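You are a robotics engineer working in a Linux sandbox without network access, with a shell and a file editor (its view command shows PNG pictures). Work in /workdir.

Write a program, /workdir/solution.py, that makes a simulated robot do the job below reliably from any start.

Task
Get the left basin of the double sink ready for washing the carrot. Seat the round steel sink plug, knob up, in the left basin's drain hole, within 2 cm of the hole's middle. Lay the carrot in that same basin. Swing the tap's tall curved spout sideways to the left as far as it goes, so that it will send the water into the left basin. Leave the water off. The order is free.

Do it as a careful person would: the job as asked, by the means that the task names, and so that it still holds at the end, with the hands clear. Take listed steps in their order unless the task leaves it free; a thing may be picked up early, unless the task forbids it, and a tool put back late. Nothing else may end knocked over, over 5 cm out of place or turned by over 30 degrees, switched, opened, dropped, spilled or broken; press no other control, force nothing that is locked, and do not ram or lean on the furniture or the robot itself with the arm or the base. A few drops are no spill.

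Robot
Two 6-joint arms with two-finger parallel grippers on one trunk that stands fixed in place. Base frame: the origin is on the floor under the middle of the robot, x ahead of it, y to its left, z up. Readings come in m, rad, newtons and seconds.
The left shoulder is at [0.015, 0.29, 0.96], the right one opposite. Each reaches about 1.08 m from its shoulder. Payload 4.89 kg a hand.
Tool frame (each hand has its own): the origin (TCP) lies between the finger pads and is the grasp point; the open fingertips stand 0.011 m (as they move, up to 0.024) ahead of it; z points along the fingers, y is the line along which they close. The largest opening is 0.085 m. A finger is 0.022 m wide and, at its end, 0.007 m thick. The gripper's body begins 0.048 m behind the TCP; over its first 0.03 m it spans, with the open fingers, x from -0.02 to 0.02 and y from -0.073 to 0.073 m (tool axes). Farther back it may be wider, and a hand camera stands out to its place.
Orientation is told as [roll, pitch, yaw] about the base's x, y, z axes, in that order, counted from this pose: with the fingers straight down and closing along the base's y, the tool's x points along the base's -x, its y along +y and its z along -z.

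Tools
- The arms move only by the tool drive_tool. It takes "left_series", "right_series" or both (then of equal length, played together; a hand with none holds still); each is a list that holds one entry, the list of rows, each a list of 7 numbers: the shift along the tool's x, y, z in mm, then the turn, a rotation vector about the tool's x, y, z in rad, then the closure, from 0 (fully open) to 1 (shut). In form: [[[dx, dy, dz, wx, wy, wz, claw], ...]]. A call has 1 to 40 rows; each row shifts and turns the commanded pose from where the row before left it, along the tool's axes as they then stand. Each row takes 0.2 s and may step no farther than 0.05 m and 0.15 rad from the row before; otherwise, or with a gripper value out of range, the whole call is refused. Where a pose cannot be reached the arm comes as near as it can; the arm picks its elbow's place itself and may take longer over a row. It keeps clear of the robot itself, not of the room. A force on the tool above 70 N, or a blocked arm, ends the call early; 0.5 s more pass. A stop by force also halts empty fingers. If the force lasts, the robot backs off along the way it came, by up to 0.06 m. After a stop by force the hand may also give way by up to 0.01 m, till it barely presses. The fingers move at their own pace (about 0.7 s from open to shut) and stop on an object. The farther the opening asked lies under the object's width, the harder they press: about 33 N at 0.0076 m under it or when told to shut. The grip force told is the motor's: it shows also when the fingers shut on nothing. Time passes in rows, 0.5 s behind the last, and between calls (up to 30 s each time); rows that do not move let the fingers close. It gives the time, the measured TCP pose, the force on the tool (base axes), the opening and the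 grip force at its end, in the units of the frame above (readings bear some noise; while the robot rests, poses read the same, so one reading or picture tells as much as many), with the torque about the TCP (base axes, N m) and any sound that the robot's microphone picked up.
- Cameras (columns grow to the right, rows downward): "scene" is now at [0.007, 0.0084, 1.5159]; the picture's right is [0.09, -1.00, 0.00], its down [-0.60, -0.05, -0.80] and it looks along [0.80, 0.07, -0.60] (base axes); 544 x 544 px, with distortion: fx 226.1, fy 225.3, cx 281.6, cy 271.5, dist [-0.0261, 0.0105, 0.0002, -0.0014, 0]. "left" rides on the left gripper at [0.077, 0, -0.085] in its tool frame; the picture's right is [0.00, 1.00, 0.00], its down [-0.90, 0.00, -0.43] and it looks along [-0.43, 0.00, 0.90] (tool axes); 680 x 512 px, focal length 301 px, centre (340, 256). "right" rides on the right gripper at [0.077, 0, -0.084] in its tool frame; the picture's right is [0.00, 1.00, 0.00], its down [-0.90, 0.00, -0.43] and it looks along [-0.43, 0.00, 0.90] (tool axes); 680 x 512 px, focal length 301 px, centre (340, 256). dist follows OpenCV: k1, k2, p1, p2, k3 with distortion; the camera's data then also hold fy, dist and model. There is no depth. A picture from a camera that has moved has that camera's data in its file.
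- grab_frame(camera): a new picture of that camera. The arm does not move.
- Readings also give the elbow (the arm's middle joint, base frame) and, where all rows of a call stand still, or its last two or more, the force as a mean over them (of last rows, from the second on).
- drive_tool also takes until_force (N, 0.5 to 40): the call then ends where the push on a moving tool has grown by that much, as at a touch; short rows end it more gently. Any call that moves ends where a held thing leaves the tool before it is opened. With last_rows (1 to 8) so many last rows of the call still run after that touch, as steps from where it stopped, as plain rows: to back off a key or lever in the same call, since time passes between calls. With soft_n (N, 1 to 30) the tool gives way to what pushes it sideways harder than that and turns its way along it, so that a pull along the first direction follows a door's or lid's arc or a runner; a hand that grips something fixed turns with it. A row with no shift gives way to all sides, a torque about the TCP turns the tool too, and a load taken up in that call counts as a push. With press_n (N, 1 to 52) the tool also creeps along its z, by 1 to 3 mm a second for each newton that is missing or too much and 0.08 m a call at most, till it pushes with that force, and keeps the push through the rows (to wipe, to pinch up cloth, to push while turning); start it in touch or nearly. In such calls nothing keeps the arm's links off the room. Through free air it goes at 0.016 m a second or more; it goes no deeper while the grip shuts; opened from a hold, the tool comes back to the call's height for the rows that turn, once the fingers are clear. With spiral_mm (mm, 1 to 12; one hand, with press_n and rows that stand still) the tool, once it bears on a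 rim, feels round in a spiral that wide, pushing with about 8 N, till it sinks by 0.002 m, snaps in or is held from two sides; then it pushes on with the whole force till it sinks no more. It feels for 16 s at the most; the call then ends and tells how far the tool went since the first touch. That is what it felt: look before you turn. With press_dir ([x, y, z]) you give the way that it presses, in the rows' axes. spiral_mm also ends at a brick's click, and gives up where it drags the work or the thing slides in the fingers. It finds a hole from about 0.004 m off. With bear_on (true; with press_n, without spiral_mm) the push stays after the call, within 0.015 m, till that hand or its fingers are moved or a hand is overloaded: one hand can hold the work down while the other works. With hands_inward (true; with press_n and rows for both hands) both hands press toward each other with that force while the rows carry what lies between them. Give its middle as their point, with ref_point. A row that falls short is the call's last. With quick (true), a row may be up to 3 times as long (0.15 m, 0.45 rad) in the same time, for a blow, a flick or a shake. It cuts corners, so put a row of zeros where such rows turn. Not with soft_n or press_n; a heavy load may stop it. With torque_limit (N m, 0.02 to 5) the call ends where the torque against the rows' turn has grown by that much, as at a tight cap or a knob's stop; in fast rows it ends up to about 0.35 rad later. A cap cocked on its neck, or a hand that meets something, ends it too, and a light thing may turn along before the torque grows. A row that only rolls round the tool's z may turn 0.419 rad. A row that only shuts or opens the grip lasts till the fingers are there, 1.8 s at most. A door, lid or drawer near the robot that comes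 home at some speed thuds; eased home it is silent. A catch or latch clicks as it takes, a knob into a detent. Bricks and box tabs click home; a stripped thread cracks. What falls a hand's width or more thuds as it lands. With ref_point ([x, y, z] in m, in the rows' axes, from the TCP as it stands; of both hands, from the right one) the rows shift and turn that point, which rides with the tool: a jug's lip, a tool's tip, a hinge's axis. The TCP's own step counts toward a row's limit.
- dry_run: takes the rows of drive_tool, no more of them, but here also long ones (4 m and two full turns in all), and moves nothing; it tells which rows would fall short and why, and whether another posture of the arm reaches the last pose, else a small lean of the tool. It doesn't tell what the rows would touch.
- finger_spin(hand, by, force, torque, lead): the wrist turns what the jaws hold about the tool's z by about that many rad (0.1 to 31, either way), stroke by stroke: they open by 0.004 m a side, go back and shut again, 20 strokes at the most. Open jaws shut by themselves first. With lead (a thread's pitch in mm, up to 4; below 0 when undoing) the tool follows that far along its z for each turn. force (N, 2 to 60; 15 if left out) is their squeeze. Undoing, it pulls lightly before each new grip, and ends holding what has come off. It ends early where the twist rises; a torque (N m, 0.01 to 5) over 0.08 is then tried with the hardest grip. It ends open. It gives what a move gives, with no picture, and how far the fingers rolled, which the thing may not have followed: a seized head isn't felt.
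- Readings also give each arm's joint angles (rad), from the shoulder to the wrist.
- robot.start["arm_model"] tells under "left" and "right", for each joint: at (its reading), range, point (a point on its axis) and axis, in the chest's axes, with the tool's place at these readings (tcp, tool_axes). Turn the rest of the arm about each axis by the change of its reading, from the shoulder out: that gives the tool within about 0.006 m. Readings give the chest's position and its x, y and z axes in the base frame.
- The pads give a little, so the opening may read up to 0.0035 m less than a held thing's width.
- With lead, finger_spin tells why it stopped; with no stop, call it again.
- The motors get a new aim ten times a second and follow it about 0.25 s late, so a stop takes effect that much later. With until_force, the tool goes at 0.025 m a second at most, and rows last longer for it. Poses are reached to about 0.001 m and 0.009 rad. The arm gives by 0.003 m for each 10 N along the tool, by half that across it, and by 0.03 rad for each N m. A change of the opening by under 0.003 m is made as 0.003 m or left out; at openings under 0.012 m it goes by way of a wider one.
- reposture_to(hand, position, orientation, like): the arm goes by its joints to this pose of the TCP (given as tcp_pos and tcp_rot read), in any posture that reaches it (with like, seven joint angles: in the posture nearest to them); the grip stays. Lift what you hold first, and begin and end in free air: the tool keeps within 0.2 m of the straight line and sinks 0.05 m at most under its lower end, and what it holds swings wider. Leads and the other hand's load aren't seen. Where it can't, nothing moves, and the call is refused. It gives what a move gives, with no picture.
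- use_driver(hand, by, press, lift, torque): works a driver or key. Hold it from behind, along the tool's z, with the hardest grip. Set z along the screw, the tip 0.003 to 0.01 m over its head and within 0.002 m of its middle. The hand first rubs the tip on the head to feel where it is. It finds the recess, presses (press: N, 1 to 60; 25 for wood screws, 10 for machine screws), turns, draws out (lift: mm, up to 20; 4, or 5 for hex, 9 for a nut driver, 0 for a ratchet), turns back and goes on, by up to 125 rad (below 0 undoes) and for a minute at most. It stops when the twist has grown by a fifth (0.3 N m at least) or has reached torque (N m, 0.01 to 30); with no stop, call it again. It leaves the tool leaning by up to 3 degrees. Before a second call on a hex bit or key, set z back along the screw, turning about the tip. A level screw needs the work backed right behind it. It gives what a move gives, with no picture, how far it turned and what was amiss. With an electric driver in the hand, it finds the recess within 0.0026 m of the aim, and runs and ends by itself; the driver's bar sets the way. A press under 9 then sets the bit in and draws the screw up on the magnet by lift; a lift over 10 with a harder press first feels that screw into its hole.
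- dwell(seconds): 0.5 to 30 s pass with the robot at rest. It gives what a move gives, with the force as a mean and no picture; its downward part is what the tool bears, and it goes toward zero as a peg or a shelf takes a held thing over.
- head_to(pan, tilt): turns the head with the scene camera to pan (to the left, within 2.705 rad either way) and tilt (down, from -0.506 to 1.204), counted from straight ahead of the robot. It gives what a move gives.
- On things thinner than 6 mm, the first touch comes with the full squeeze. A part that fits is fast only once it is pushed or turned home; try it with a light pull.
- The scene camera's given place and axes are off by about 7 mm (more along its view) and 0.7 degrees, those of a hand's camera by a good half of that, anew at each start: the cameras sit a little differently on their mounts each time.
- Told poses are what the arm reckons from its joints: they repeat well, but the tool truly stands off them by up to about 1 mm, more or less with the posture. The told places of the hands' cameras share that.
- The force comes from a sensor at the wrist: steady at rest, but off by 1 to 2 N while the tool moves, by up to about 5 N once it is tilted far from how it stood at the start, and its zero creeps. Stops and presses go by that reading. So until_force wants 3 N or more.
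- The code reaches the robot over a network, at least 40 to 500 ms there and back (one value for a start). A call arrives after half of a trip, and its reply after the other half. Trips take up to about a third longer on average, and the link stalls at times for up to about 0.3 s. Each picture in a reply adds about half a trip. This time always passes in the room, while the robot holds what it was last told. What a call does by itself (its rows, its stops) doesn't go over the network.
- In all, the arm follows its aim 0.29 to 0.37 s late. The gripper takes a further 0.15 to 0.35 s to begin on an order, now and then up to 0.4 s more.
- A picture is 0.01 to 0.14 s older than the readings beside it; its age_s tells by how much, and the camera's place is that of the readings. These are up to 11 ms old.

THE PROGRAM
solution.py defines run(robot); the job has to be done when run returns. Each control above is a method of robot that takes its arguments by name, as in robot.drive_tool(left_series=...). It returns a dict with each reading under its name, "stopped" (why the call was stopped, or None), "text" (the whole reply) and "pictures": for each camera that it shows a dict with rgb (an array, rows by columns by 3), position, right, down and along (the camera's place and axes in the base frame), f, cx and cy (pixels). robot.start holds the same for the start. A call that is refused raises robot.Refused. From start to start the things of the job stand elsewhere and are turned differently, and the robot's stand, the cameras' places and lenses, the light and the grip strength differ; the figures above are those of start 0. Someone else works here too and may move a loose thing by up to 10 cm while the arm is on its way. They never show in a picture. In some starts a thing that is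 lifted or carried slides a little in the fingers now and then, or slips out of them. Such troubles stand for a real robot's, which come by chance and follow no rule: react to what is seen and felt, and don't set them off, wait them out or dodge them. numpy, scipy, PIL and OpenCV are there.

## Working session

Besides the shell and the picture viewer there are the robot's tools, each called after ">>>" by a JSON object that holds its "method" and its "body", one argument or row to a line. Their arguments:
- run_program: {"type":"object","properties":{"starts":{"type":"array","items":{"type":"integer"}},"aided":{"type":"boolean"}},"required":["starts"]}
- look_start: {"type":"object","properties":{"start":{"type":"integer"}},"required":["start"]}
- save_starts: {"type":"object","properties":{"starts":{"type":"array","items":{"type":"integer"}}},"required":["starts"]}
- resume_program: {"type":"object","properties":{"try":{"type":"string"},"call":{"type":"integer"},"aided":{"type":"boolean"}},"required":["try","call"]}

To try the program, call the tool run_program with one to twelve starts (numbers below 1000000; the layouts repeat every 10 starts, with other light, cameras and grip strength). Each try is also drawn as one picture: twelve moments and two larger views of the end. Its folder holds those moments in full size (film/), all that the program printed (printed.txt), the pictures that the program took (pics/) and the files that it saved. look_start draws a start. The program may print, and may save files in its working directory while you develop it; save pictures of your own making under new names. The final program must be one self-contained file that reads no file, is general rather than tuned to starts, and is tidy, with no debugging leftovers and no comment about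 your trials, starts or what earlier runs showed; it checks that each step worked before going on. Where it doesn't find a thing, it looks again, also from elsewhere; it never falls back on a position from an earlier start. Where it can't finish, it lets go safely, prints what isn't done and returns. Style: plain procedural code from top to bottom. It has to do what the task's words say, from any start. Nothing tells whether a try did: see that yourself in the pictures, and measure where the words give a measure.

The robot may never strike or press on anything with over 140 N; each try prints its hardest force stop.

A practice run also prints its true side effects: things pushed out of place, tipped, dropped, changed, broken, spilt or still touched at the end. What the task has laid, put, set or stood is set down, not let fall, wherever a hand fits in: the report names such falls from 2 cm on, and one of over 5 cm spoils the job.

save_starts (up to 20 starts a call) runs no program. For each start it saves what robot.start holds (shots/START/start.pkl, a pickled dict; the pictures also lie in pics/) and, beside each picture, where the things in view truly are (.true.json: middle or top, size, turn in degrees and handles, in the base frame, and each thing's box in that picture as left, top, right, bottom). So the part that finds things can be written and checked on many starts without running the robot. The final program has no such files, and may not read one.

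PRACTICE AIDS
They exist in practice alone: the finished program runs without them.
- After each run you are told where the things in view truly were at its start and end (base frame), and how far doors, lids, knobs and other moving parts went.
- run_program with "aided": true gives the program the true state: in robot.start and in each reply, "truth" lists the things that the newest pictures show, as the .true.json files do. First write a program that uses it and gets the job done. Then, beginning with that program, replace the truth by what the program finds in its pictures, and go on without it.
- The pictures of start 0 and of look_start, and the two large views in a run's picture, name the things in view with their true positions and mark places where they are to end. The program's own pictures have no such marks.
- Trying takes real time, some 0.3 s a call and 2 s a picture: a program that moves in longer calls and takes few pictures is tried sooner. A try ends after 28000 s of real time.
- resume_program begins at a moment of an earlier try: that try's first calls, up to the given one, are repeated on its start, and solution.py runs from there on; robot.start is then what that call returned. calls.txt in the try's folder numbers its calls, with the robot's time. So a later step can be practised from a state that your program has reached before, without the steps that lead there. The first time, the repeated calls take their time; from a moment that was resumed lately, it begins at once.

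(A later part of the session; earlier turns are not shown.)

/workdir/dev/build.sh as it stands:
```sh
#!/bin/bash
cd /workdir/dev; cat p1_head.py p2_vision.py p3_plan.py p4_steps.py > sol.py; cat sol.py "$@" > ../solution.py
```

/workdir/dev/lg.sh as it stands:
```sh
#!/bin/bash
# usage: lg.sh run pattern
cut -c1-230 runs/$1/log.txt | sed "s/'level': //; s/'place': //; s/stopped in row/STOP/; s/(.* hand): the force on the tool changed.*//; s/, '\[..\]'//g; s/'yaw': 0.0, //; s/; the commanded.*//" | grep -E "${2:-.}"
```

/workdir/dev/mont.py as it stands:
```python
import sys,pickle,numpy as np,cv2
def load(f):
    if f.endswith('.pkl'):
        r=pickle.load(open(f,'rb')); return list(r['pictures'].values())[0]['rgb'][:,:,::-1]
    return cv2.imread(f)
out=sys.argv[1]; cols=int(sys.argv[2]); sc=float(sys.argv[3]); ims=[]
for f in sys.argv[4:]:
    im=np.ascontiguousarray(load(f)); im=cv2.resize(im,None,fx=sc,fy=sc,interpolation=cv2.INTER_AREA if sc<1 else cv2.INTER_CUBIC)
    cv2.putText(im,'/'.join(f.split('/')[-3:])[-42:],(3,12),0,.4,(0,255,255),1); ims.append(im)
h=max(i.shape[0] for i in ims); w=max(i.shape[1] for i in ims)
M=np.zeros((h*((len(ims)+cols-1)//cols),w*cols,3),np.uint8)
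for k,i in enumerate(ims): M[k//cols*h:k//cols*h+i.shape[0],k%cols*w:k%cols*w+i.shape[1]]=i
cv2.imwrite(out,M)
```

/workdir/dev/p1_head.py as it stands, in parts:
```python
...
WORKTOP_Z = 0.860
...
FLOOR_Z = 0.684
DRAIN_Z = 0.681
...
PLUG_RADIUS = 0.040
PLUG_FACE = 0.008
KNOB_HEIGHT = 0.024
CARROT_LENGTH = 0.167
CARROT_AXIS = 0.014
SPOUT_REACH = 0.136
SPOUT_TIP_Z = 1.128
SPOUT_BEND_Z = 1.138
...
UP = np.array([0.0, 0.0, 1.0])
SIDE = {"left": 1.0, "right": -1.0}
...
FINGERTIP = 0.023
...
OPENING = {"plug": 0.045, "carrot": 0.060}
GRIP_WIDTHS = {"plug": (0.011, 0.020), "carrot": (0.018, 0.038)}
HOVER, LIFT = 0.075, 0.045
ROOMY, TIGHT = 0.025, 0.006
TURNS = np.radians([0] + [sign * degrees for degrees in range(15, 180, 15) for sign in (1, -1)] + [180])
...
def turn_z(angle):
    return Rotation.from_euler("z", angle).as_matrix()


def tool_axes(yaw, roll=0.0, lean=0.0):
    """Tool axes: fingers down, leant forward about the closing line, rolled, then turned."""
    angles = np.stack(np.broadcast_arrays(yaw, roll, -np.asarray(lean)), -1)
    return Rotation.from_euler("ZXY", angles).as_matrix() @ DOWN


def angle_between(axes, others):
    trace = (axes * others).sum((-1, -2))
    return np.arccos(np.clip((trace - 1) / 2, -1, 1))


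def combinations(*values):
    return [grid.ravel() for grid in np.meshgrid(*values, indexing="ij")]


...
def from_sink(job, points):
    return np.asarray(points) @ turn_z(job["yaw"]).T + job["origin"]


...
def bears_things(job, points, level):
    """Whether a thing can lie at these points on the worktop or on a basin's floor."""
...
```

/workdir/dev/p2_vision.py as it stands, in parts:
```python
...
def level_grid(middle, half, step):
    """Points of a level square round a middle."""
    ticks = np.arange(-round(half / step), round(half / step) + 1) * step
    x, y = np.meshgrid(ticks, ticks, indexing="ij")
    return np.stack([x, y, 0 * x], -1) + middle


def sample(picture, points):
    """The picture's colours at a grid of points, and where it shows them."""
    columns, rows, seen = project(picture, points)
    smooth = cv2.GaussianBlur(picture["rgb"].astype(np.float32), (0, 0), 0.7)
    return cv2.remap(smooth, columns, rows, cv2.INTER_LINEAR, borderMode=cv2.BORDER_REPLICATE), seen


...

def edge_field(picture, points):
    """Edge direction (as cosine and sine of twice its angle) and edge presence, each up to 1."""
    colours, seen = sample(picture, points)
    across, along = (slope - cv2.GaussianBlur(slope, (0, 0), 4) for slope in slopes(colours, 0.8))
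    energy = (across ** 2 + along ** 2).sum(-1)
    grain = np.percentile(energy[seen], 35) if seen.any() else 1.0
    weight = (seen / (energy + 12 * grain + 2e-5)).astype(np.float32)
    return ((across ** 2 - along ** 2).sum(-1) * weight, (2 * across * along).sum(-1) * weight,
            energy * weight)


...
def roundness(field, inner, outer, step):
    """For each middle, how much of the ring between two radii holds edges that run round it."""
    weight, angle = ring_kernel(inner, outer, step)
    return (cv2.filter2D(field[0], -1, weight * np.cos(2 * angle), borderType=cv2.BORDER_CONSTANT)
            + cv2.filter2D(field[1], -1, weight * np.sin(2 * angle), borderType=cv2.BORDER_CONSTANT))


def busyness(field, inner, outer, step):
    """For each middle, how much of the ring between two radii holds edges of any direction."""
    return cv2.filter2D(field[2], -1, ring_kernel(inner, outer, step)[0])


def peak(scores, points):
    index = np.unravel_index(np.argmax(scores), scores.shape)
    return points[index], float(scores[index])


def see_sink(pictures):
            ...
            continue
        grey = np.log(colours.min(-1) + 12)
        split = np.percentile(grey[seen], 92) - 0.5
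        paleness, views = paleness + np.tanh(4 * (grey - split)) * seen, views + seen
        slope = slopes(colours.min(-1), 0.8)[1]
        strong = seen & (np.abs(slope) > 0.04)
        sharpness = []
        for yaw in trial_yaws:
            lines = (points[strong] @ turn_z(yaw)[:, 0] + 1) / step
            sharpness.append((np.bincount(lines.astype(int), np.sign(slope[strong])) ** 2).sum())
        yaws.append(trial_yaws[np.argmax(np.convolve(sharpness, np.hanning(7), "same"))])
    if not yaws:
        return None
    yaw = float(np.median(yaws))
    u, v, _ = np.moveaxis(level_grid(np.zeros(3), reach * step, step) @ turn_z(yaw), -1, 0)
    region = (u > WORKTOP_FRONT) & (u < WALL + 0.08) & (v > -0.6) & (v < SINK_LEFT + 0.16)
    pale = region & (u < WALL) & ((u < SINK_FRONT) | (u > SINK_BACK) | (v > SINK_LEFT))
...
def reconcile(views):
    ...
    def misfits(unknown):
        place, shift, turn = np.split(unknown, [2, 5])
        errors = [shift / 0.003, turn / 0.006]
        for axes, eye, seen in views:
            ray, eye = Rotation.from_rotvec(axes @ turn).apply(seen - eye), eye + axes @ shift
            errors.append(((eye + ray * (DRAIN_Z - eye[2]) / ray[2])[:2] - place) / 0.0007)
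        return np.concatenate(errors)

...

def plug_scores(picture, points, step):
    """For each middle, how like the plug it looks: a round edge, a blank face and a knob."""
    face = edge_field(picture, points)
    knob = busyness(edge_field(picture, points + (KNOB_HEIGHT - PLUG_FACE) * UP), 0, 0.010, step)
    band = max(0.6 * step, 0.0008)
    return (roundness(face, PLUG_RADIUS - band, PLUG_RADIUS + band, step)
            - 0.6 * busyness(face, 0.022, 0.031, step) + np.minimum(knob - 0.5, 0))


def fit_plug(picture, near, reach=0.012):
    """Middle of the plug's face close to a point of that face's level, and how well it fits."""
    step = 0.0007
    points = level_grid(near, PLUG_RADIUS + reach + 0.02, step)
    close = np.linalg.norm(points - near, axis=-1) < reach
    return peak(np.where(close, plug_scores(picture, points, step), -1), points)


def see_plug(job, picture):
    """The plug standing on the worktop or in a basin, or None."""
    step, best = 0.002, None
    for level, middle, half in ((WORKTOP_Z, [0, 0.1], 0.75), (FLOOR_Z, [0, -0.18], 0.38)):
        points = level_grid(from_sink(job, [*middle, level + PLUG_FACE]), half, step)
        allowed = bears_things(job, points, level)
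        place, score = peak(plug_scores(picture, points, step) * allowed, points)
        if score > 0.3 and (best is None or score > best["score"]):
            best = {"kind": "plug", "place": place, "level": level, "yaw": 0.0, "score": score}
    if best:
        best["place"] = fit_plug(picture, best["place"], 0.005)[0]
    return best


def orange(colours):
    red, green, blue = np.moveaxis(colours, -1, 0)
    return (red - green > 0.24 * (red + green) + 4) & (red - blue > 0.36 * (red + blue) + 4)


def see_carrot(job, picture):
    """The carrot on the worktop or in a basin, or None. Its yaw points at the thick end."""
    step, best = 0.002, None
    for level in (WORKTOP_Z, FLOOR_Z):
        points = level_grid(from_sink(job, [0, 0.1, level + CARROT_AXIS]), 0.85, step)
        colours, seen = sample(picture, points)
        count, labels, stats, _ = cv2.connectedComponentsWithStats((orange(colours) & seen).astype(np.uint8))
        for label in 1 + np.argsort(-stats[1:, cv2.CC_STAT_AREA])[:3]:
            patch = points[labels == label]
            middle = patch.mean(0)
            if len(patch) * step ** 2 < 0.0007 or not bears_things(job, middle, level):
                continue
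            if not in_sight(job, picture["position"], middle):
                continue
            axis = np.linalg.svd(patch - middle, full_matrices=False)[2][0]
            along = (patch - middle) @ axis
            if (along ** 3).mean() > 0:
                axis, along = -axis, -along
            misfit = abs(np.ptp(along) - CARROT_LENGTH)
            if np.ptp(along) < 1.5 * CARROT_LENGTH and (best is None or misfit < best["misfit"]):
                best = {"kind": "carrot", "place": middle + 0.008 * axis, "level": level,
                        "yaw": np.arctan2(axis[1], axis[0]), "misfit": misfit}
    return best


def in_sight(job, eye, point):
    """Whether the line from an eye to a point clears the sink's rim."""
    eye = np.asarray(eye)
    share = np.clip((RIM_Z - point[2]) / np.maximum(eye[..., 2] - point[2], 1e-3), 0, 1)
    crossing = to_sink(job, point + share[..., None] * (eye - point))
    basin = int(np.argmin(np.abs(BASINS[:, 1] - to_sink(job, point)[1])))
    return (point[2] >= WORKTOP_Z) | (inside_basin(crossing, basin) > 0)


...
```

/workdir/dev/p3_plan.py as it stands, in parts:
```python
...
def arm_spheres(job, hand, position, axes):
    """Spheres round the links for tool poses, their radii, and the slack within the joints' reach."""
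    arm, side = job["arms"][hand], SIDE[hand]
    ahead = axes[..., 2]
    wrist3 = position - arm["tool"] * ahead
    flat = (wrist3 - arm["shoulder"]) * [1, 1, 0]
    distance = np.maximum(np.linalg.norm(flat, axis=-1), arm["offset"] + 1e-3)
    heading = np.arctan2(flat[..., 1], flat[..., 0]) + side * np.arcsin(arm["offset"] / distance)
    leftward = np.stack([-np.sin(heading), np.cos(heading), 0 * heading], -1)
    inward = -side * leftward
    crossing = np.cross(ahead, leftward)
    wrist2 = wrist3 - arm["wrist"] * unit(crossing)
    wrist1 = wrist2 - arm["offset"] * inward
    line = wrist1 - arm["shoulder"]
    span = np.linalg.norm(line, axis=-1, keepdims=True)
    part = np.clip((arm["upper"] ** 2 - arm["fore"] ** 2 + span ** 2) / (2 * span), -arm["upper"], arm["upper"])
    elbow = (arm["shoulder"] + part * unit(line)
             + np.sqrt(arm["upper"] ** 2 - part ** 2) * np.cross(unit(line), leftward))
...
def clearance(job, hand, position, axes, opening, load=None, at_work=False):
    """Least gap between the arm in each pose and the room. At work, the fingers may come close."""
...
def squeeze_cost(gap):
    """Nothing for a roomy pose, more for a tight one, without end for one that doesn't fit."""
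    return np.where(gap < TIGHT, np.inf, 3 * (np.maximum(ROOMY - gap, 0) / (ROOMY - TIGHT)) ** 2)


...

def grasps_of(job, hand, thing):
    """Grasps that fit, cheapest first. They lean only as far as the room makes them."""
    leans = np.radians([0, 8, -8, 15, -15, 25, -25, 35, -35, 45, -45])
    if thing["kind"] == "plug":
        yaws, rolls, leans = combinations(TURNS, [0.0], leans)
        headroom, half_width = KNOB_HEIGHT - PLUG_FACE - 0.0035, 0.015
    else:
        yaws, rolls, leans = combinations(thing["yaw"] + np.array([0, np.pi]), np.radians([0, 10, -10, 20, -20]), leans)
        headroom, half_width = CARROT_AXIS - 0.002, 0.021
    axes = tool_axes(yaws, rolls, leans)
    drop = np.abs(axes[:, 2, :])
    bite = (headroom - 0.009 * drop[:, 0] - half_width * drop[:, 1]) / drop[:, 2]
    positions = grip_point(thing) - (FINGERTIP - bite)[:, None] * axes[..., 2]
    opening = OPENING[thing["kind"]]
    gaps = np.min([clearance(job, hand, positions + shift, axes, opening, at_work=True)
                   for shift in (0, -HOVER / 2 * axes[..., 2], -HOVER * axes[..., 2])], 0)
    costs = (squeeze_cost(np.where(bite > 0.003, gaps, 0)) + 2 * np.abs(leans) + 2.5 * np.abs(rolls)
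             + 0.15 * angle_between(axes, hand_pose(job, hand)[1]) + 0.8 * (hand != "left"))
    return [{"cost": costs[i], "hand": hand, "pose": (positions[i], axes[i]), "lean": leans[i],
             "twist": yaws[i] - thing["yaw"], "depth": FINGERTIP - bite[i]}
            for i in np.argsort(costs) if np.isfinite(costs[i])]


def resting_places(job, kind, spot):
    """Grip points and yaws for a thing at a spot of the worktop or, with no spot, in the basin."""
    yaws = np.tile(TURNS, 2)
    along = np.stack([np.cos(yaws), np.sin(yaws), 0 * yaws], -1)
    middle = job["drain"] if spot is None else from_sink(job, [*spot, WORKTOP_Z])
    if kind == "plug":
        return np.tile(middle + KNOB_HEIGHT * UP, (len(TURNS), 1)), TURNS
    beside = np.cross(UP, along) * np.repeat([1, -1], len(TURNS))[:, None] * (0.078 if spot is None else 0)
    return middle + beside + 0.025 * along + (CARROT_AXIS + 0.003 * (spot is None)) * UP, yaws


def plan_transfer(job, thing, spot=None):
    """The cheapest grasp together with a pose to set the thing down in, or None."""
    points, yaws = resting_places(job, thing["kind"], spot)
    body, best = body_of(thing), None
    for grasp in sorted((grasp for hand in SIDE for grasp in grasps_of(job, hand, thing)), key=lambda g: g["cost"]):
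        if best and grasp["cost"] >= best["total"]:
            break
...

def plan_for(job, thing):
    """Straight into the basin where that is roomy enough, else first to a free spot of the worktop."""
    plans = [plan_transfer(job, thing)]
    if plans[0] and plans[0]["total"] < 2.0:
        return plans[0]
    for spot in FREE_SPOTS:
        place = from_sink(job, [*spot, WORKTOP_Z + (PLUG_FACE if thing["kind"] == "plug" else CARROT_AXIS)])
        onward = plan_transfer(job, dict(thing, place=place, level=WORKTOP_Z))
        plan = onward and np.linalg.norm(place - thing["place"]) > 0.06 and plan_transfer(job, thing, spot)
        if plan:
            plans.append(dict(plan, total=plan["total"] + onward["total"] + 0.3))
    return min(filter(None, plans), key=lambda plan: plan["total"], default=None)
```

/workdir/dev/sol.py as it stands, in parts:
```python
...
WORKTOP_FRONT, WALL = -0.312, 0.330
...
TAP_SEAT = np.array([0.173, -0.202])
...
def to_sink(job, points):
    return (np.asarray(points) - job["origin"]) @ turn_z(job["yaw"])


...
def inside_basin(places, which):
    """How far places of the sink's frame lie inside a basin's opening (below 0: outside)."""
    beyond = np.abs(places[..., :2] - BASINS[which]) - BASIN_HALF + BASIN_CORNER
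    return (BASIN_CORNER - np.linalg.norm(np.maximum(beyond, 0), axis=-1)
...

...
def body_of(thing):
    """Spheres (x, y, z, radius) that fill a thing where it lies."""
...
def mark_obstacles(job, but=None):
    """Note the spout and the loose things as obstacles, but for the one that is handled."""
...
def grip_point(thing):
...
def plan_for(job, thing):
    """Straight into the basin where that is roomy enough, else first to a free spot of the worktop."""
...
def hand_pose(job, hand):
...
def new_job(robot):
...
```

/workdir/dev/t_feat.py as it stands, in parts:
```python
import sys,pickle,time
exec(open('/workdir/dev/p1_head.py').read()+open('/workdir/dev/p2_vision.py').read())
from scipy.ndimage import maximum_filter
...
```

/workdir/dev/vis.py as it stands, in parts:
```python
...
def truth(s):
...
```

```bash
cd /workdir; python - <<'E'
p='dev/p2_vision.py'; s=open(p).read()
s=s.replace('''def edge_field(picture, points):
    """Edge direction (as cosine and sine of twice its angle) and edge presence, each up to 1."""''','''def edge_field(picture, points, faintest=0.0045):
    """Direction (cosine and sine of twice the angle) and presence of sharp edges, each up to 1."""''')
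s=s.replace("12 * grain + 2e-5)","12 * grain + faintest ** 2)")
a=s.index("def plug_scores"); b=s.index("def orange")
s=s[:a]+'''def plug_scores(picture, points, step):
    """For each middle, how like the upright plug it looks: a round rim, a blank face, a round knob."""
    face = edge_field(picture, points)
    knob = edge_field(picture, points + (KNOB_HEIGHT - PLUG_FACE) * UP, 0.02)
    band = max(step, 0.0012)
    return (roundness(face, PLUG_RADIUS - band, PLUG_RADIUS + band, step)
            + 0.45 * np.tanh(roundness(knob, 0.0055, 0.009, step) / 0.4)
            - 0.3 * busyness(face, 0.020, 0.032, step) - 0.5 * busyness(knob, 0.017, 0.026, step))


def fit_plug(picture, near):
    """Middle of the plug's face close to a point of that level, in full detail, and its score."""
    step = np.clip(np.linalg.norm(near - picture["position"]) / picture["f"], 0.0006, 0.002)
    points = level_grid(near, 0.075, step)
    close = np.linalg.norm(points - near, axis=-1) < 0.008
    return peak(np.where(close, plug_scores(picture, points, step), -1), points)


def see_plug(job, picture):
    """The plug standing on the worktop or in a basin, or None."""
    step, found = 0.002, []
    for level, middle, half in ((WORKTOP_Z, [0, 0.1], 0.75), (FLOOR_Z, [0, -0.18], 0.38)):
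        points = level_grid(from_sink(job, [*middle, level + PLUG_FACE]), half, step)
        scores = plug_scores(picture, points, step) * bears_things(job, points, level)
        for _ in range(4):
            near = peak(scores, points)[0]
            scores[np.linalg.norm(points - near, axis=-1) < 0.02] = 0
            place, score = fit_plug(picture, near)
            if score > PLUG_LIKENESS and in_sight(job, picture["position"], place):
                found.append({"kind": "plug", "place": place, "level": level, "yaw": 0.0, "score": score})
    return max(found, key=lambda thing: thing["score"], default=None)


'''+s[b:]
a=s.index("def see_carrot"); b=s.index("def in_sight")
s=s[:a]+'''def along_sight(eye, point, height):
    """Where the line from an eye through a point passes a height."""
    return eye + (point - eye) * (height - eye[2]) / (point[2] - eye[2])


def fit_carrot(eye, patch, level):
    """The carrot that shows as this patch. Its yaw points at the thick end; its place is the grip's."""
    middle = patch.mean(0)
    axis = np.linalg.svd(patch - middle, full_matrices=False)[2][0]
    axis = -axis if (((patch - middle) @ axis) ** 3).mean() > 0 else axis
    along = (patch - middle) @ axis
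    tip = (along_sight(eye, middle + along.min() * axis, level + 0.006) - middle) @ axis
    butt = min((along_sight(eye, middle + along.max() * axis, level + height) - middle) @ axis
               for height in (0.004, 2 * CARROT_AXIS))
    return {"kind": "carrot", "place": middle + ((tip + butt) / 2 + CARROT_BALANCE) * axis, "level": level,
            "yaw": np.arctan2(axis[1], axis[0]), "score": 1 - abs((butt - tip) / CARROT_LENGTH - 1)}


def see_carrot(job, picture):
    """The carrot on the worktop or in a basin, or None."""
    step, eye, found = 0.002, np.array(picture["position"]), []
    for level in (WORKTOP_Z, FLOOR_Z):
        points = level_grid(from_sink(job, [0, 0.1, level + CARROT_AXIS]), 0.85, step)
        colours, seen = sample(picture, points)
        _, labels, stats, _ = cv2.connectedComponentsWithStats((orange(colours) & seen).astype(np.uint8))
        for label in 1 + np.flatnonzero(stats[1:, cv2.CC_STAT_AREA] * step ** 2 > 0.0007):
            patch = points[labels == label]
            if bears_things(job, patch.mean(0), level) and in_sight(job, eye, patch.mean(0)):
                found.append(fit_carrot(eye, patch, level))
    best = max(found, key=lambda thing: thing["score"], default=None)
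    return best if best and best["score"] > 0.35 else None


def still_there(picture, thing):
    """Whether the thing lies between the open fingers as it was seen from above."""
    if thing["kind"] == "plug":
        return fit_plug(picture, thing["place"])[1] > PLUG_LIKENESS / 2
    marks = thing["place"] + np.linspace(-0.055, 0.035, 7)[None, :, None] * turn_z(thing["yaw"])[:, 0]
    colours, seen = sample(picture, marks)
    return bool(orange(colours)[seen].all())


'''+s[b:]
s=s.replace('''            ray, eye = Rotation.from_rotvec(axes @ turn).apply(seen - eye), eye + axes @ shift
            errors.append(((eye + ray * (DRAIN_Z - eye[2]) / ray[2])[:2] - place) / 0.0007)''','''            ray, eye = Rotation.from_rotvec(axes @ turn).apply(seen - eye), eye + axes @ shift
            errors.append((along_sight(eye, eye + ray, DRAIN_Z)[:2] - place) / 0.0007)''')
open(p,'w').write(s)
p='dev/p1_head.py'; s=open(p).read()
s=s.replace("CARROT_AXIS = 0.014\n","CARROT_AXIS = 0.014\nCARROT_BALANCE = 0.025\n").replace("HOVER, LIFT","PLUG_LIKENESS = 0.55\nHOVER, LIFT")
open(p,'w').write(s)
E
cat > dev/t_plug.py <<'E'
import sys,pickle,time,glob,re
exec(open('/workdir/dev/p1_head.py').read()+open('/workdir/dev/p2_vision.py').read())
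np.set_printoptions(precision=3,suppress=True,linewidth=200)
PLUG_LIKENESS=.3
S=pickle.load(open(sys.argv[2] if len(sys.argv)>2 else '/tmp/set.pkl','rb')); out=[]
for e in S[int(sys.argv[1])::2]:
    pic=pickle.load(open(e['f'],'rb'))['pictures'][e['cam']]
    t=see_plug(e,pic)
    err=None if not t else (np.linalg.norm((t['place']-e['true'])[:2]) if e['true'] is not None else 1)
    out.append((e['kind'],e['f'][9:],t and t['score'],err,t and t['place'].copy()))
pickle.dump(out,open('/tmp/pl%s.pkl'%sys.argv[1],'wb'))
E
cat > dev/t_plug2.py <<'E'
import pickle,numpy as np
np.set_printoptions(precision=3,suppress=True,linewidth=200)
D=pickle.load(open('/tmp/pl0.pkl','rb'))+pickle.load(open('/tmp/pl1.pkl','rb'))
for k in sorted({d[0] for d in D}):
    a=[d for d in D if d[0]==k]; t=[d for d in a if d[2] and d[3]<.045]; f=[d for d in a if d[2] and d[3]>=.045]
    print('%-18s n=%d true %d'%(k,len(a),len(t)),np.sort([d[2] for d in t])[:3],'err',np.sort([d[3] for d in t])[-2:],'false',np.sort([d[2] for d in f])[-3:])
for d in sorted([d for d in D if d[2] and d[3]>=.045],key=lambda d:-d[2])[:5]: print(d)
E
time (python dev/t_plug.py 0 & python dev/t_plug.py 1; wait); python dev/t_plug2.py
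```

```text
find_thing-left    n=9 true 9 [0.937 0.948 1.009] err [0.003 0.004] false []
find_thing-left?   n=4 true 0 [] err [] false []
find_thing-scene?  n=10 true 0 [] err [] false [0.319]
hover_over-left    n=26 true 26 [0.726 0.767 0.781] err [0.001 0.004] false []
hover_over-left?   n=22 true 2 [0.669 0.761] err [0.002 0.002] false [0.404 0.506 0.509]
look_at-left       n=27 true 20 [1.048 1.058 1.061] err [0.003 0.003] false []
look_at-left?      n=37 true 0 [] err [] false [0.383 0.399 0.401]
look_at-right?     n=40 true 0 [] err [] false [0.348 0.356 0.394]
pick_up-left?      n=22 true 0 [] err [] false [0.35  0.384]
set_down-left      n=10 true 10 [0.984 1.115 1.121] err [0.002 0.002] false []
set_down-left?     n=22 true 20 [0.718 0.749 0.758] err [0.003 0.004] false []
start-left         n=30 true 30 [0.562 0.707 0.734] err [0.012 0.013] false []
start-right        n=30 true 28 [0.32  0.36  0.414] err [0.015 0.016] false [0.304]
start-scene        n=30 true 30 [0.719 0.777 0.79 ] err [0.024 0.026] false []
('hover_over-left?', 'runs/009_start8/s14.pkl', 0.5087029933929443, np.float64(0.6577286728464184), array([0.636, 0.671, 0.868]))
('hover_over-left?', 'runs/009_start8/s13.pkl', 0.5060104131698608, np.float64(0.6473489662599858), array([0.638, 0.66 , 0.868]))
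('hover_over-left?', 'runs/008_start0/s19.pkl', 0.4042612910270691, np.float64(0.26159114067121503), array([0.723, 0.166, 0.868]))
('look_at-left?', 'runs/008_start4/s05.pkl', 0.4006253480911255, np.float64(0.3757755080876313), array([ 0.811, -0.076,  0.692]))
('look_at-left?', 'runs/008_start4/s03.pkl', 0.39857208728790283, np.float64(0.374509348068382), array([ 0.804, -0.082,  0.692]))
real	1m20.341s
user	2m33.276s
sys	0m5.176s
```

```bash
cd /workdir; sed -i 's/PLUG_LIKENESS = 0.55/PLUG_LIKENESS = 0.58/' dev/p1_head.py; cat > dev/t_car.py <<'E'
import sys,pickle,time,glob,re
exec(open('/workdir/dev/p1_head.py').read()+open('/workdir/dev/p2_vision.py').read())
np.set_printoptions(precision=3,suppress=True,linewidth=200)
C={0:(.769,.418,-173),1:(.768,.268,-13),2:(.396,.482,-48),3:(.739,.334,36),4:(.69,.381,-86),5:(.731,.328,-78),6:(.587,.256,158),7:(.718,.384,-114),8:(.631,.42,-124),9:(.579,.39,-9)}
for r in sorted(glob.glob('/workdir/runs/00[89]_start*')):
    s=int(r.split('start')[1]); c=C[s%10]; a=np.radians(c[2]); ax=np.array([np.cos(a),np.sin(a),0]); g=np.array([c[0],c[1],.874])+.025*ax
    out=[]; st=[]; prev=None; last=None
    for f in sorted(glob.glob(r+'/s??.pkl')):
        d=pickle.load(open(f,'rb')); pic=list(d['pictures'].values())[0]; pic['position']=np.array(pic['position'])
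        if d['by']=='pick_up' and prev=='hover_over':
            if see_carrot(d,lastpic) and np.linalg.norm(see_carrot(d,lastpic)['place']-d['pose'][0])<.04: st.append(('c',still_there(pic,see_carrot(d,lastpic))))
            else: st.append(('p',round(fit_plug(pic,see_plug(d,lastpic)['place'])[1],2)))
        if d['by']=='hover_over':
            t=see_carrot(d,pic); lastpic=pic
            if t and np.linalg.norm(t['place']-d['pose'][0])<.11:
                e=(t['place']-g)*1000; out.append('(%.0f %.0f %.0fdeg %.2f)'%(e@ax,np.cross(ax,e)[2],(np.degrees(t['yaw']-a)+180)%360-180,t['score']))
        prev=d['by']
    print(s,*out,st)
E
python dev/t_car.py
```

```text
0 (5 1 -1deg 0.93) (7 1 -0deg 0.93) (263 71 -7deg 0.95) [('p', 0.21), ('c', False), ('c', True)]
1 (1 1 0deg 0.98) (0 1 -0deg 0.99) [('p', 0.3), ('c', True)]
3 (-2 2 -1deg 0.97) (-0 2 -1deg 0.99) [('p', 0.23), ('p', 0.24), ('p', 0.25), ('c', True)]
4 (1 2 -0deg 0.99) [('p', -0.15), ('p', 0.24), ('c', True)]
5 (2 -1 0deg 0.95) [('p', 0.14), ('c', True)]
12 (1 -1 -0deg 0.91) (-1 -1 -0deg 0.92) [('p', 0.17), ('c', True)]
6 (-1 -0 -1deg 0.97) (-0 -1 -1deg 0.97) [('p', 0.18), ('c', True)]
7 (1 -1 -1deg 0.95) (1 -1 -0deg 0.94) [('p', 0.15), ('c', True)]
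8 (1 2 -1deg 0.96) (2 2 -1deg 0.96) [('p', 0.18), ('c', True)]
9 (7 -1 -0deg 0.87) (0 -1 -0deg 0.94) [('p', 0.2), ('c', True)]
```

```bash
cd /workdir; dev/lg.sh 008_start0 "carrot|plan_for" | cut -c1-200; cat > dev/t_bot.py <<'E'
import sys,pickle,time,glob,re
exec(open('/workdir/dev/p1_head.py').read()+open('/workdir/dev/p2_vision.py').read())
np.set_printoptions(precision=3,suppress=True,linewidth=200)
def knob(pic,place):
    pts=level_grid(place+.016*UP,.03,.0006); sc=roundness(edge_field(pic,pts,.02),.0055,.009,.0006)
    p,s=peak(sc*(np.linalg.norm(pts-place-.016*UP,axis=-1)<.005),pts); return round(s,2)
for r in sorted(glob.glob('/workdir/runs/00[89]_start*')):
    prev=None; st=[]
    for f in sorted(glob.glob(r+'/s??.pkl')):
        d=pickle.load(open(f,'rb')); pic=list(d['pictures'].values())[0]; pic['position']=np.array(pic['position'])
        if d['by']=='pick_up' and prev=='hover_over':
            c=see_carrot(d,lastpic)
            if c and np.linalg.norm(c['place']-d['pose'][0])<.04:
                marks = c["place"] + np.linspace(-0.055, 0.035, 7)[None, :, None] * turn_z(c["yaw"])[:, 0]
                col,seen=sample(pic,marks)
                if not orange(col)[seen].all(): st.append((f[-7:],col.round().tolist(),seen))
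            else: p=see_plug(d,lastpic)['place']; st.append([knob(pic,p+o*d['pose'][1][:,0]) for o in (0,.015,-.015,.05)])
        if d['by']=='hover_over': lastpic=pic
        prev=d['by']
    print(r[-7:],st)
E
python dev/t_bot.py
```

```text
0.0 s00 see_thing ['carrot'] {[0.722, 0.3948, 0.874], 0.86, 'yaw': -3.066, 'misfit': 0.038} 
30.6 s05 plan_for [] {'cost': 0.001, 'hand': 'left', 'pose': [[0.3593, 0.3893, 0.8945]], 'lean': 0.0, 'twist': -1.309, 'depth': 0.01, 'total': 0.045, 'spot': None, 'rest': [[0.556, -0.033, 0.7155]]} 
67.5 s11 see_thing ['carrot'] None 
67.5 s11 plan_for [] {'cost': 1.681, 'hand': 'left', 'pose': [[0.7147, 0.3915, 0.8899]], 'lean': 0.436, 'twist': 3.142, 'depth': 0.018, 'total': 2.181, 'spot': [-0.05, 0.35], 'rest': [[0.4734, 0.317, 
72.7 s12 see_thing ['carrot'] {[0.7343, 0.4128, 0.874], 0.86, 'yaw': -3.035, 'misfit': 0.019} 
72.7 s12 plan_for [] {'cost': 2.995, 'hand': 'left', 'pose': [[0.7238, 0.409, 0.8893]], 'lean': 0.611, 'twist': 3.142, 'depth': 0.019, 'total': 3.551, 'spot': [-0.05, 0.35], 'rest': [[0.4701, 0.317, 0
74.8 s13 see_thing ['carrot'] {[0.7317, 0.4123, 0.874], 0.86, 'yaw': -3.028, 'misfit': 0.022} 
83.1 s15 pick_up ['carrot'] True 
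94.9 s17 see_thing ['carrot'] {[0.4815, 0.3128, 0.874], 0.86, 'yaw': -3.14, 'misfit': 0.021} 
94.9 s17 set_down ['carrot'] True 
94.9 s18 see_thing ['carrot'] {[0.4816, 0.3128, 0.874], 0.86, 'yaw': -3.14, 'misfit': 0.021} 
94.9 s18 find_thing ['carrot'] {[0.4816, 0.3128, 0.874], 0.86, 'yaw': -3.14, 'misfit': 0.021} 
94.9 s18 plan_for [] {'cost': 0.092, 'hand': 'left', 'pose': [[0.4816, 0.3128, 0.885]], 'lean': 0.0, 'twist': 3.142, 'depth': 0.011, 'total': 0.218, 'spot': None, 'rest': [[0.5116, 0.0358, 0.709]]} 
98.2 s19 see_thing ['carrot'] {[0.4888, 0.313, 0.874], 0.86, 'yaw': 3.14, 'misfit': 0.015} 
106.1 s21 pick_up ['carrot'] True 
120.5 s23 see_thing ['carrot'] {[0.5121, 0.036, 0.698], 0.684, 'yaw': -2.869, 'misfit': 0.013} 
120.5 s23 set_down ['carrot'] True 
124.1 s24 see_thing ['carrot'] {[0.5137, 0.036, 0.698], 0.684, 'yaw': -2.883, 'misfit': 0.01} 
124.1 s24 check_basin [] None [{'plug', 'carrot'}]
_start0 [[0.37, 0.08, 0.13, 0.05], ('s14.pkl', [[[77.0, 44.0, 38.0], [72.0, 37.0, 31.0], [88.0, 44.0, 30.0], [117.0, 49.0, 27.0], [139.0, 63.0, 37.0], [120.0, 55.0, 28.0], [55.0, 43.0, 26.0]]], array([[ True,  True,  True,  True,  True,  True,  True]]))]
_start1 [[0.25, 0.06, 0.11, 0.04]]
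_start3 [[0.28, 0.06, 0.14, 0.07], [0.35, 0.05, 0.08, 0.08], [0.32, 0.06, 0.08, 0.09]]
_start4 [[0.01, 0.01, 0.0, 0.04], [0.35, 0.06, 0.15, 0.08]]
_start5 [[0.27, 0.07, 0.09, 0.05]]
start12 [[0.32, 0.07, 0.11, 0.09]]
_start6 [[0.27, 0.07, 0.07, 0.05]]
_start7 [[0.32, 0.11, 0.13, 0.06]]
_start8 [[0.34, 0.09, 0.12, 0.04]]
_start9 [[0.31, 0.04, 0.13, 0.07]]
```

```bash
cd /workdir; python dev/mont.py /tmp/m.png 3 0.7 runs/008_start0/s{13,14,15}.pkl runs/008_start0/film/0[5-7]*
```

```text
(no output)
```

View /tmp/m.png

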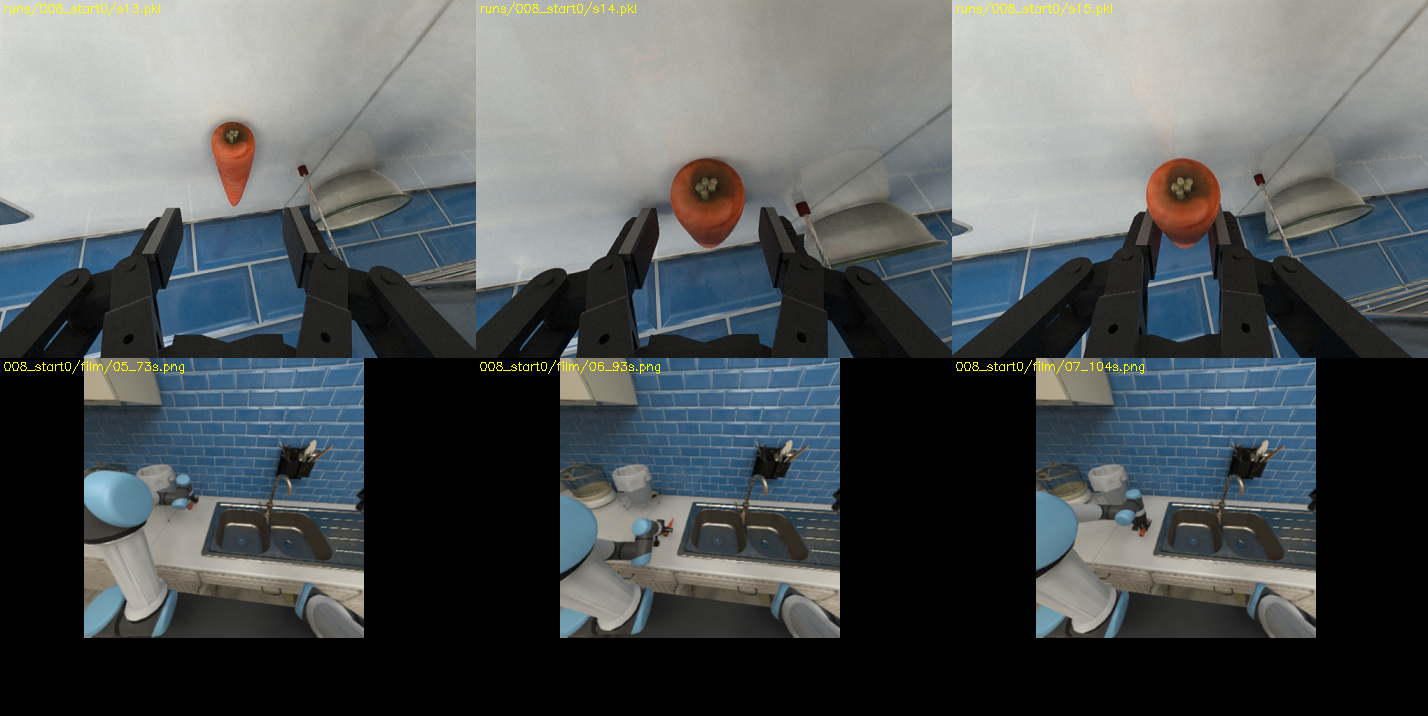

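```bash
cd /workdir; python - <<'E'
p='dev/p2_vision.py'; s=open(p).read()
a=s.index("def still_there"); b=s.index("def in_sight")
s=s[:a]+'''def still_there(picture, thing):
    """Whether the thing lies between the open fingers as it was seen from above."""
    if thing["kind"] == "plug":
        points = level_grid(grip_point(thing), 0.03, 0.0006)
        knob = roundness(edge_field(picture, points, 0.02), 0.0055, 0.009, 0.0006)
        return knob[np.linalg.norm(points - grip_point(thing), axis=-1) < 0.006].max() > 0.15
    ridge = np.linspace(-0.05, 0.035, 8)[None, :, None] * turn_z(thing["yaw"])[:, 0] + 0.005 * UP
    colours, seen = sample(picture, thing["place"] + ridge)
    return (seen & ~orange(colours)).sum() < 2


'''+s[b:]
open(p,'w').write(s)
E
dev/build.sh trace.py; cat > dev/t_moved.py <<'E'
import sys,time; sys.path.insert(0,'/workdir/dev')
import vis
from sol import *
class Rb: pass
kind=sys.argv[1]
for s in map(int,sys.argv[2]):
    r=Rb(); r.start=vis.pickle.load(open(f'/workdir/shots/{s}/start.pkl','rb')); T=vis.truth(s)
    job=new_job(r); job['drain']=np.array([*T['left plug hole']['top'][:2],DRAIN_Z]); job['origin']=job['drain']*[1,1,0]
    job['spout']={'pivot':TAP_SEAT,'angle':.35}
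    a=np.radians(T['carrot']['yaw'])
    base={'plug':dict(kind='plug',place=np.array([*T['sink plug']['centre'][:2],.868]),yaw=0,level=WORKTOP_Z),'carrot':dict(kind='carrot',place=np.array([*T['carrot']['centre'][:2],.874])+.025*np.array([np.cos(a),np.sin(a),0]),yaw=a,level=WORKTOP_Z)}
    for R in (.05,.1):
        out=[]
        for d in np.radians(np.arange(0,360,30)):
            job['things']=dict(base); th=job['things'][kind]=dict(base[kind],place=base[kind]['place']+R*np.array([np.cos(d),np.sin(d),0]))
            if kind=='carrot': job['things']['plug']=dict(base['plug'],place=job['drain']+PLUG_FACE*UP)
            b=to_sink(job,body_of(th)[:,:3])
            if b[:,0].max()>WALL-.01 or (inside_basin(b,0)>-.01).any() or to_sink(job,th['place'])[0]<WORKTOP_FRONT+.02: out.append('  . '); continue
            mark_obstacles(job,kind); p=plan_for(job,th)
            out.append('NONE' if not p else '%s%.1f'%(('s' if p['spot'] else ' ') if p['hand']=='left' else 'R',p['total']))
        print(s,R,*out,flush=True)
E
time (python dev/t_moved.py carrot 01234 > /tmp/a & python dev/t_moved.py carrot 56789 > /tmp/b; wait); cat /tmp/a /tmp/b; (python dev/t_moved.py plug 01234 > /tmp/a & python dev/t_moved.py plug 56789 > /tmp/b; wait); cat /tmp/a /tmp/b | grep -E "NONE|[1-9]\.[0-9] |R|s"
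```

```text
0 0.05   .    .  NONE NONE NONE NONE s2.4  1.7  1.5 s2.0 s4.3   . 
0 0.1   .    .    .  NONE NONE NONE  1.4  0.8  1.2  1.6   .    . 
1 0.05   .    .   2.4  2.1  1.3  1.1  0.8  0.8  0.4  0.2  1.0   . 
1 0.1   .    .    .  NONE  1.6  1.1  0.6  0.2  0.2  0.2   .    . 
2 0.05  0.2  0.2  0.2  0.2  0.2  0.2  0.2  0.2  0.2  0.2  0.2  0.2
2 0.1  2.4  1.4  0.2  0.2  0.2  0.2  0.2  0.2  0.2  0.2  0.2  0.2
3 0.05  2.0  2.8  3.7  2.2  1.9  1.5  1.1  1.1  1.1  1.1  1.4  1.5
3 0.1   .    .  NONE NONE  1.6  1.1  0.7  0.7  0.7  0.6  1.1   . 
4 0.05  0.3  0.3  0.3  0.3  0.3  0.3  0.3  0.3  0.3  0.3  0.3  0.3
4 0.1  0.5  1.0  1.5  0.3  0.3  0.3  0.3  0.3  0.3  0.3  0.3  0.3
5 0.05  1.8  1.4 s2.1 s2.1  2.0  1.2  1.1  0.8  0.8  0.8  0.8  0.8
5 0.1 NONE NONE NONE s3.3  1.4  0.7  0.6  0.3  0.3  0.3  0.3  1.6
6 0.05  0.1  0.1  0.1  0.1  0.1  0.1  0.1  0.2  0.2  0.2  0.2  0.2
6 0.1  0.4  0.5  0.1  0.1  0.1  0.1  0.1  0.2   .    .   0.2  0.2
7 0.05 s2.0 s2.5 s2.5 s2.1  2.0  1.2  1.0  0.9  1.0  1.3  1.4 s2.0
7 0.1 s2.3 s2.5 s3.0 s4.1 s2.0  0.8  0.3  0.3  0.5  0.6  0.8  1.4
8 0.05  0.8  0.8  0.8  0.8  0.5  0.2  0.2  0.2  0.2  0.2  0.2  0.5
8 0.1  1.4  1.6  1.4  1.5  0.8  0.2  0.2  0.2  0.2  0.2  0.2  0.8
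9 0.05  0.9  1.3  2.4  1.8  1.1  0.6  0.1  0.1  0.1  0.1  0.4  0.4
9 0.1  1.6 NONE NONE NONE  4.6  0.7  0.1  0.1  0.1  0.1  0.4  1.1
1 0.1  0.3  1.1  1.9  1.1  0.0  0.0  0.0  0.0  0.0  0.0  0.0  0.0
real	0m9.006s
user	0m16.190s
sys	0m0.092s
```

```bash
cd /workdir; python - <<'E'
p='dev/p3_plan.py'; s=open(p).read()
a=s.index("def grasps_of"); b=s.index("def plan_for")
s=s[:a]+'''def grasps_of(job, hand, thing):
    """Grasps that fit. They lean, and leave the thing's balance, only as far as the room makes them."""
    leans = both_ways(0, 8, 15, 25, 35, 45, 55)
    if thing["kind"] == "plug":
        twists, rolls, leans, shifts = combinations(TURNS, [0.0], leans, [0.0])
        headroom, half_width = KNOB_HEIGHT - PLUG_FACE - 0.0035, 0.015
    else:
        twists, rolls, leans, shifts = combinations([0, np.pi], both_ways(0, 10, 20, 30, 40), leans, [0, 0.04, -0.04])
        headroom, half_width = CARROT_AXIS - 0.002, 0.021
    axes = tool_axes(thing["yaw"] + twists, rolls, leans)
    drop = np.abs(axes[:, 2, :])
    bites = (headroom - 0.009 * drop[:, 0] - half_width * drop[:, 1]) / drop[:, 2]
    positions = (grip_point(thing) + shifts[:, None] * turn_z(thing["yaw"])[:, 0]
                 - (FINGERTIP - bites)[:, None] * axes[..., 2])
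    gaps = np.min([clearance(job, hand, positions - back * axes[..., 2], axes, OPENING[thing["kind"]], at_work=True)
                   for back in (0, HOVER / 2, HOVER)], 0)
    costs = (squeeze_cost(np.where(bites > 0.002, gaps, 0)) + 2 * np.abs(leans) + 2.5 * np.abs(rolls)
             + 40 * np.abs(shifts) + 0.15 * angle_between(axes, hand_pose(job, hand)[1]) + 0.8 * (hand != "left"))
    return [{"cost": costs[i], "hand": hand, "pose": (positions[i], axes[i]), "twist": twists[i], "lean": leans[i],
             "shift": shifts[i], "depth": FINGERTIP - bites[i]} for i in np.flatnonzero(np.isfinite(costs))]


def resting_places(job, kind, spot):
    """Grip points and yaws for a thing at a spot of the worktop or, with no spot, in the basin."""
    middle = job["drain"] if spot is None else from_sink(job, [*spot, WORKTOP_Z])
    if kind == "plug":
        return np.tile(middle + KNOB_HEIGHT * UP, (len(TURNS), 1)), TURNS
    yaws, beside = combinations(TURNS, [CARROT_BESIDE, -CARROT_BESIDE] if spot is None else [0.0])
    middle = middle * [1, 1, 0] + ((FLOOR_Z if spot is None else WORKTOP_Z) + CARROT_AXIS) * UP
    return middle + beside[:, None] * heading(yaws + np.pi / 2) + CARROT_BALANCE * heading(yaws), yaws


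def plan_transfer(job, thing, spot=None):
    """The cheapest grasp together with a pose to set the thing down in, or None."""
    points, yaws = resting_places(job, thing["kind"], spot)
    grasps = [grasp for hand in SIDE for grasp in grasps_of(job, hand, thing)]
    body, best = body_of(thing), None
    for grasp in sorted(grasps, key=lambda grasp: grasp["cost"]):
        if best and grasp["cost"] >= best["total"]:
            break
        hand, (position, grasp_axes) = grasp["hand"], grasp["pose"]
        load = np.c_[(body[:, :3] - position) @ grasp_axes, body[:, 3]]
        axes = tool_axes(yaws + grasp["twist"], 0.0, grasp["lean"])
        positions = points + grasp["shift"] * heading(yaws) - grasp["depth"] * axes[..., 2]
        gaps = np.minimum(clearance(job, hand, positions, axes, RELEASE[thing["kind"]], at_work=True),
                          clearance(job, hand, positions + LIFT * UP, axes, 0.03, load))
        costs = squeeze_cost(gaps) + 0.15 * angle_between(axes, grasp_axes) + 3 * np.maximum(0.05 - gaps, 0)
        index = int(np.argmin(costs))
        if np.isfinite(costs[index]) and (best is None or grasp["cost"] + costs[index] < best["total"]):
            best = dict(grasp, total=grasp["cost"] + costs[index], load=load, spot=spot,
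                        rest=(positions[index], axes[index]))
    return best


'''+s[b:]
s=s.replace('shifts[:, None] * turn_z(thing["yaw"])[:, 0]','shifts[:, None] * heading(thing["yaw"])')
s=s.replace('''    heading = np.arctan2(flat[..., 1], flat[..., 0]) + side * np.arcsin(arm["offset"] / distance)
    leftward = np.stack([-np.sin(heading), np.cos(heading), 0 * heading], -1)
''','''    bearing = np.arctan2(flat[..., 1], flat[..., 0]) + side * np.arcsin(arm["offset"] / distance)
    leftward = heading(bearing + np.pi / 2)
''')
open(p,'w').write(s)
p='dev/p2_vision.py'; s=open(p).read()
s=s.replace('turn_z(thing["yaw"])[:, 0]','heading(thing["yaw"])').replace("@ turn_z(yaw)[:, 0]","@ heading(yaw)")
open(p,'w').write(s)
p='dev/p1_head.py'; s=open(p).read()
s=s.replace('''def tool_axes(''','''def heading(angles):
    return np.stack([np.cos(angles), np.sin(angles), np.zeros_like(angles)], -1)


def both_ways(*degrees):
    """Angles in radians, each to both sides, in the given order."""
    return np.radians(list(dict.fromkeys(sign * angle for angle in degrees for sign in (1, -1))))


def tool_axes(''')
s=s.replace('GRIP_WIDTHS =','RELEASE = {"plug": 0.035, "carrot": 0.050}\nGRIP_WIDTHS =').replace("PLUG_LIKENESS =","CARROT_BESIDE = 0.078\nPLUG_LIKENESS =")
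open(p,'w').write(s)
E
dev/build.sh trace.py;time (python dev/t_moved.py carrot 01234 > /tmp/a & python dev/t_moved.py carrot 56789 > /tmp/b; wait); cat /tmp/a /tmp/b | grep -E "NONE|[2-9]\.[0-9]"
```

```text
0 0.05   .    .  NONE NONE NONE s6.1 s2.4  1.7  1.5 s2.0 s3.3   . 
0 0.1   .    .    .  NONE NONE NONE  1.4  0.8  1.2  1.6   .    . 
1 0.05   .    .   2.4  2.1  1.3  1.1  0.8  0.8  0.4  0.2  1.0   . 
1 0.1   .    .    .  s4.2  1.6  1.1  0.6  0.2  0.2  0.2   .    . 
2 0.1  2.2  1.4  0.2  0.2  0.2  0.2  0.2  0.2  0.2  0.2  0.2  0.2
3 0.05  2.0  2.8 s3.4  2.2  1.9  1.5  1.1  1.1  1.1  1.1  1.4  1.5
3 0.1   .    .  s5.0 s4.0  1.6  1.1  0.7  0.7  0.7  0.6  1.1   . 
5 0.05  1.8  1.4 s2.1 s2.1  1.7  1.2  1.1  0.8  0.8  0.8  0.8  0.8
5 0.1 NONE s5.7 s2.9 s2.9  1.4  0.7  0.6  0.3  0.3  0.3  0.3  1.6
7 0.05 s2.0 s2.5 s2.5 s2.1  2.0  1.2  1.0  0.9  1.0  1.3  1.4 s2.0
7 0.1 s2.3 s2.5 s2.9 s2.9 s2.0  0.8  0.3  0.3  0.5  0.6  0.8  1.4
9 0.05  0.9  1.3  2.2  1.8  1.1  0.6  0.1  0.1  0.1  0.1  0.4  0.4
9 0.1  1.6 NONE NONE NONE  2.8  0.7  0.1  0.1  0.1  0.1  0.4  1.1
real	0m39.404s
user	1m9.568s
sys	0m1.751s
```

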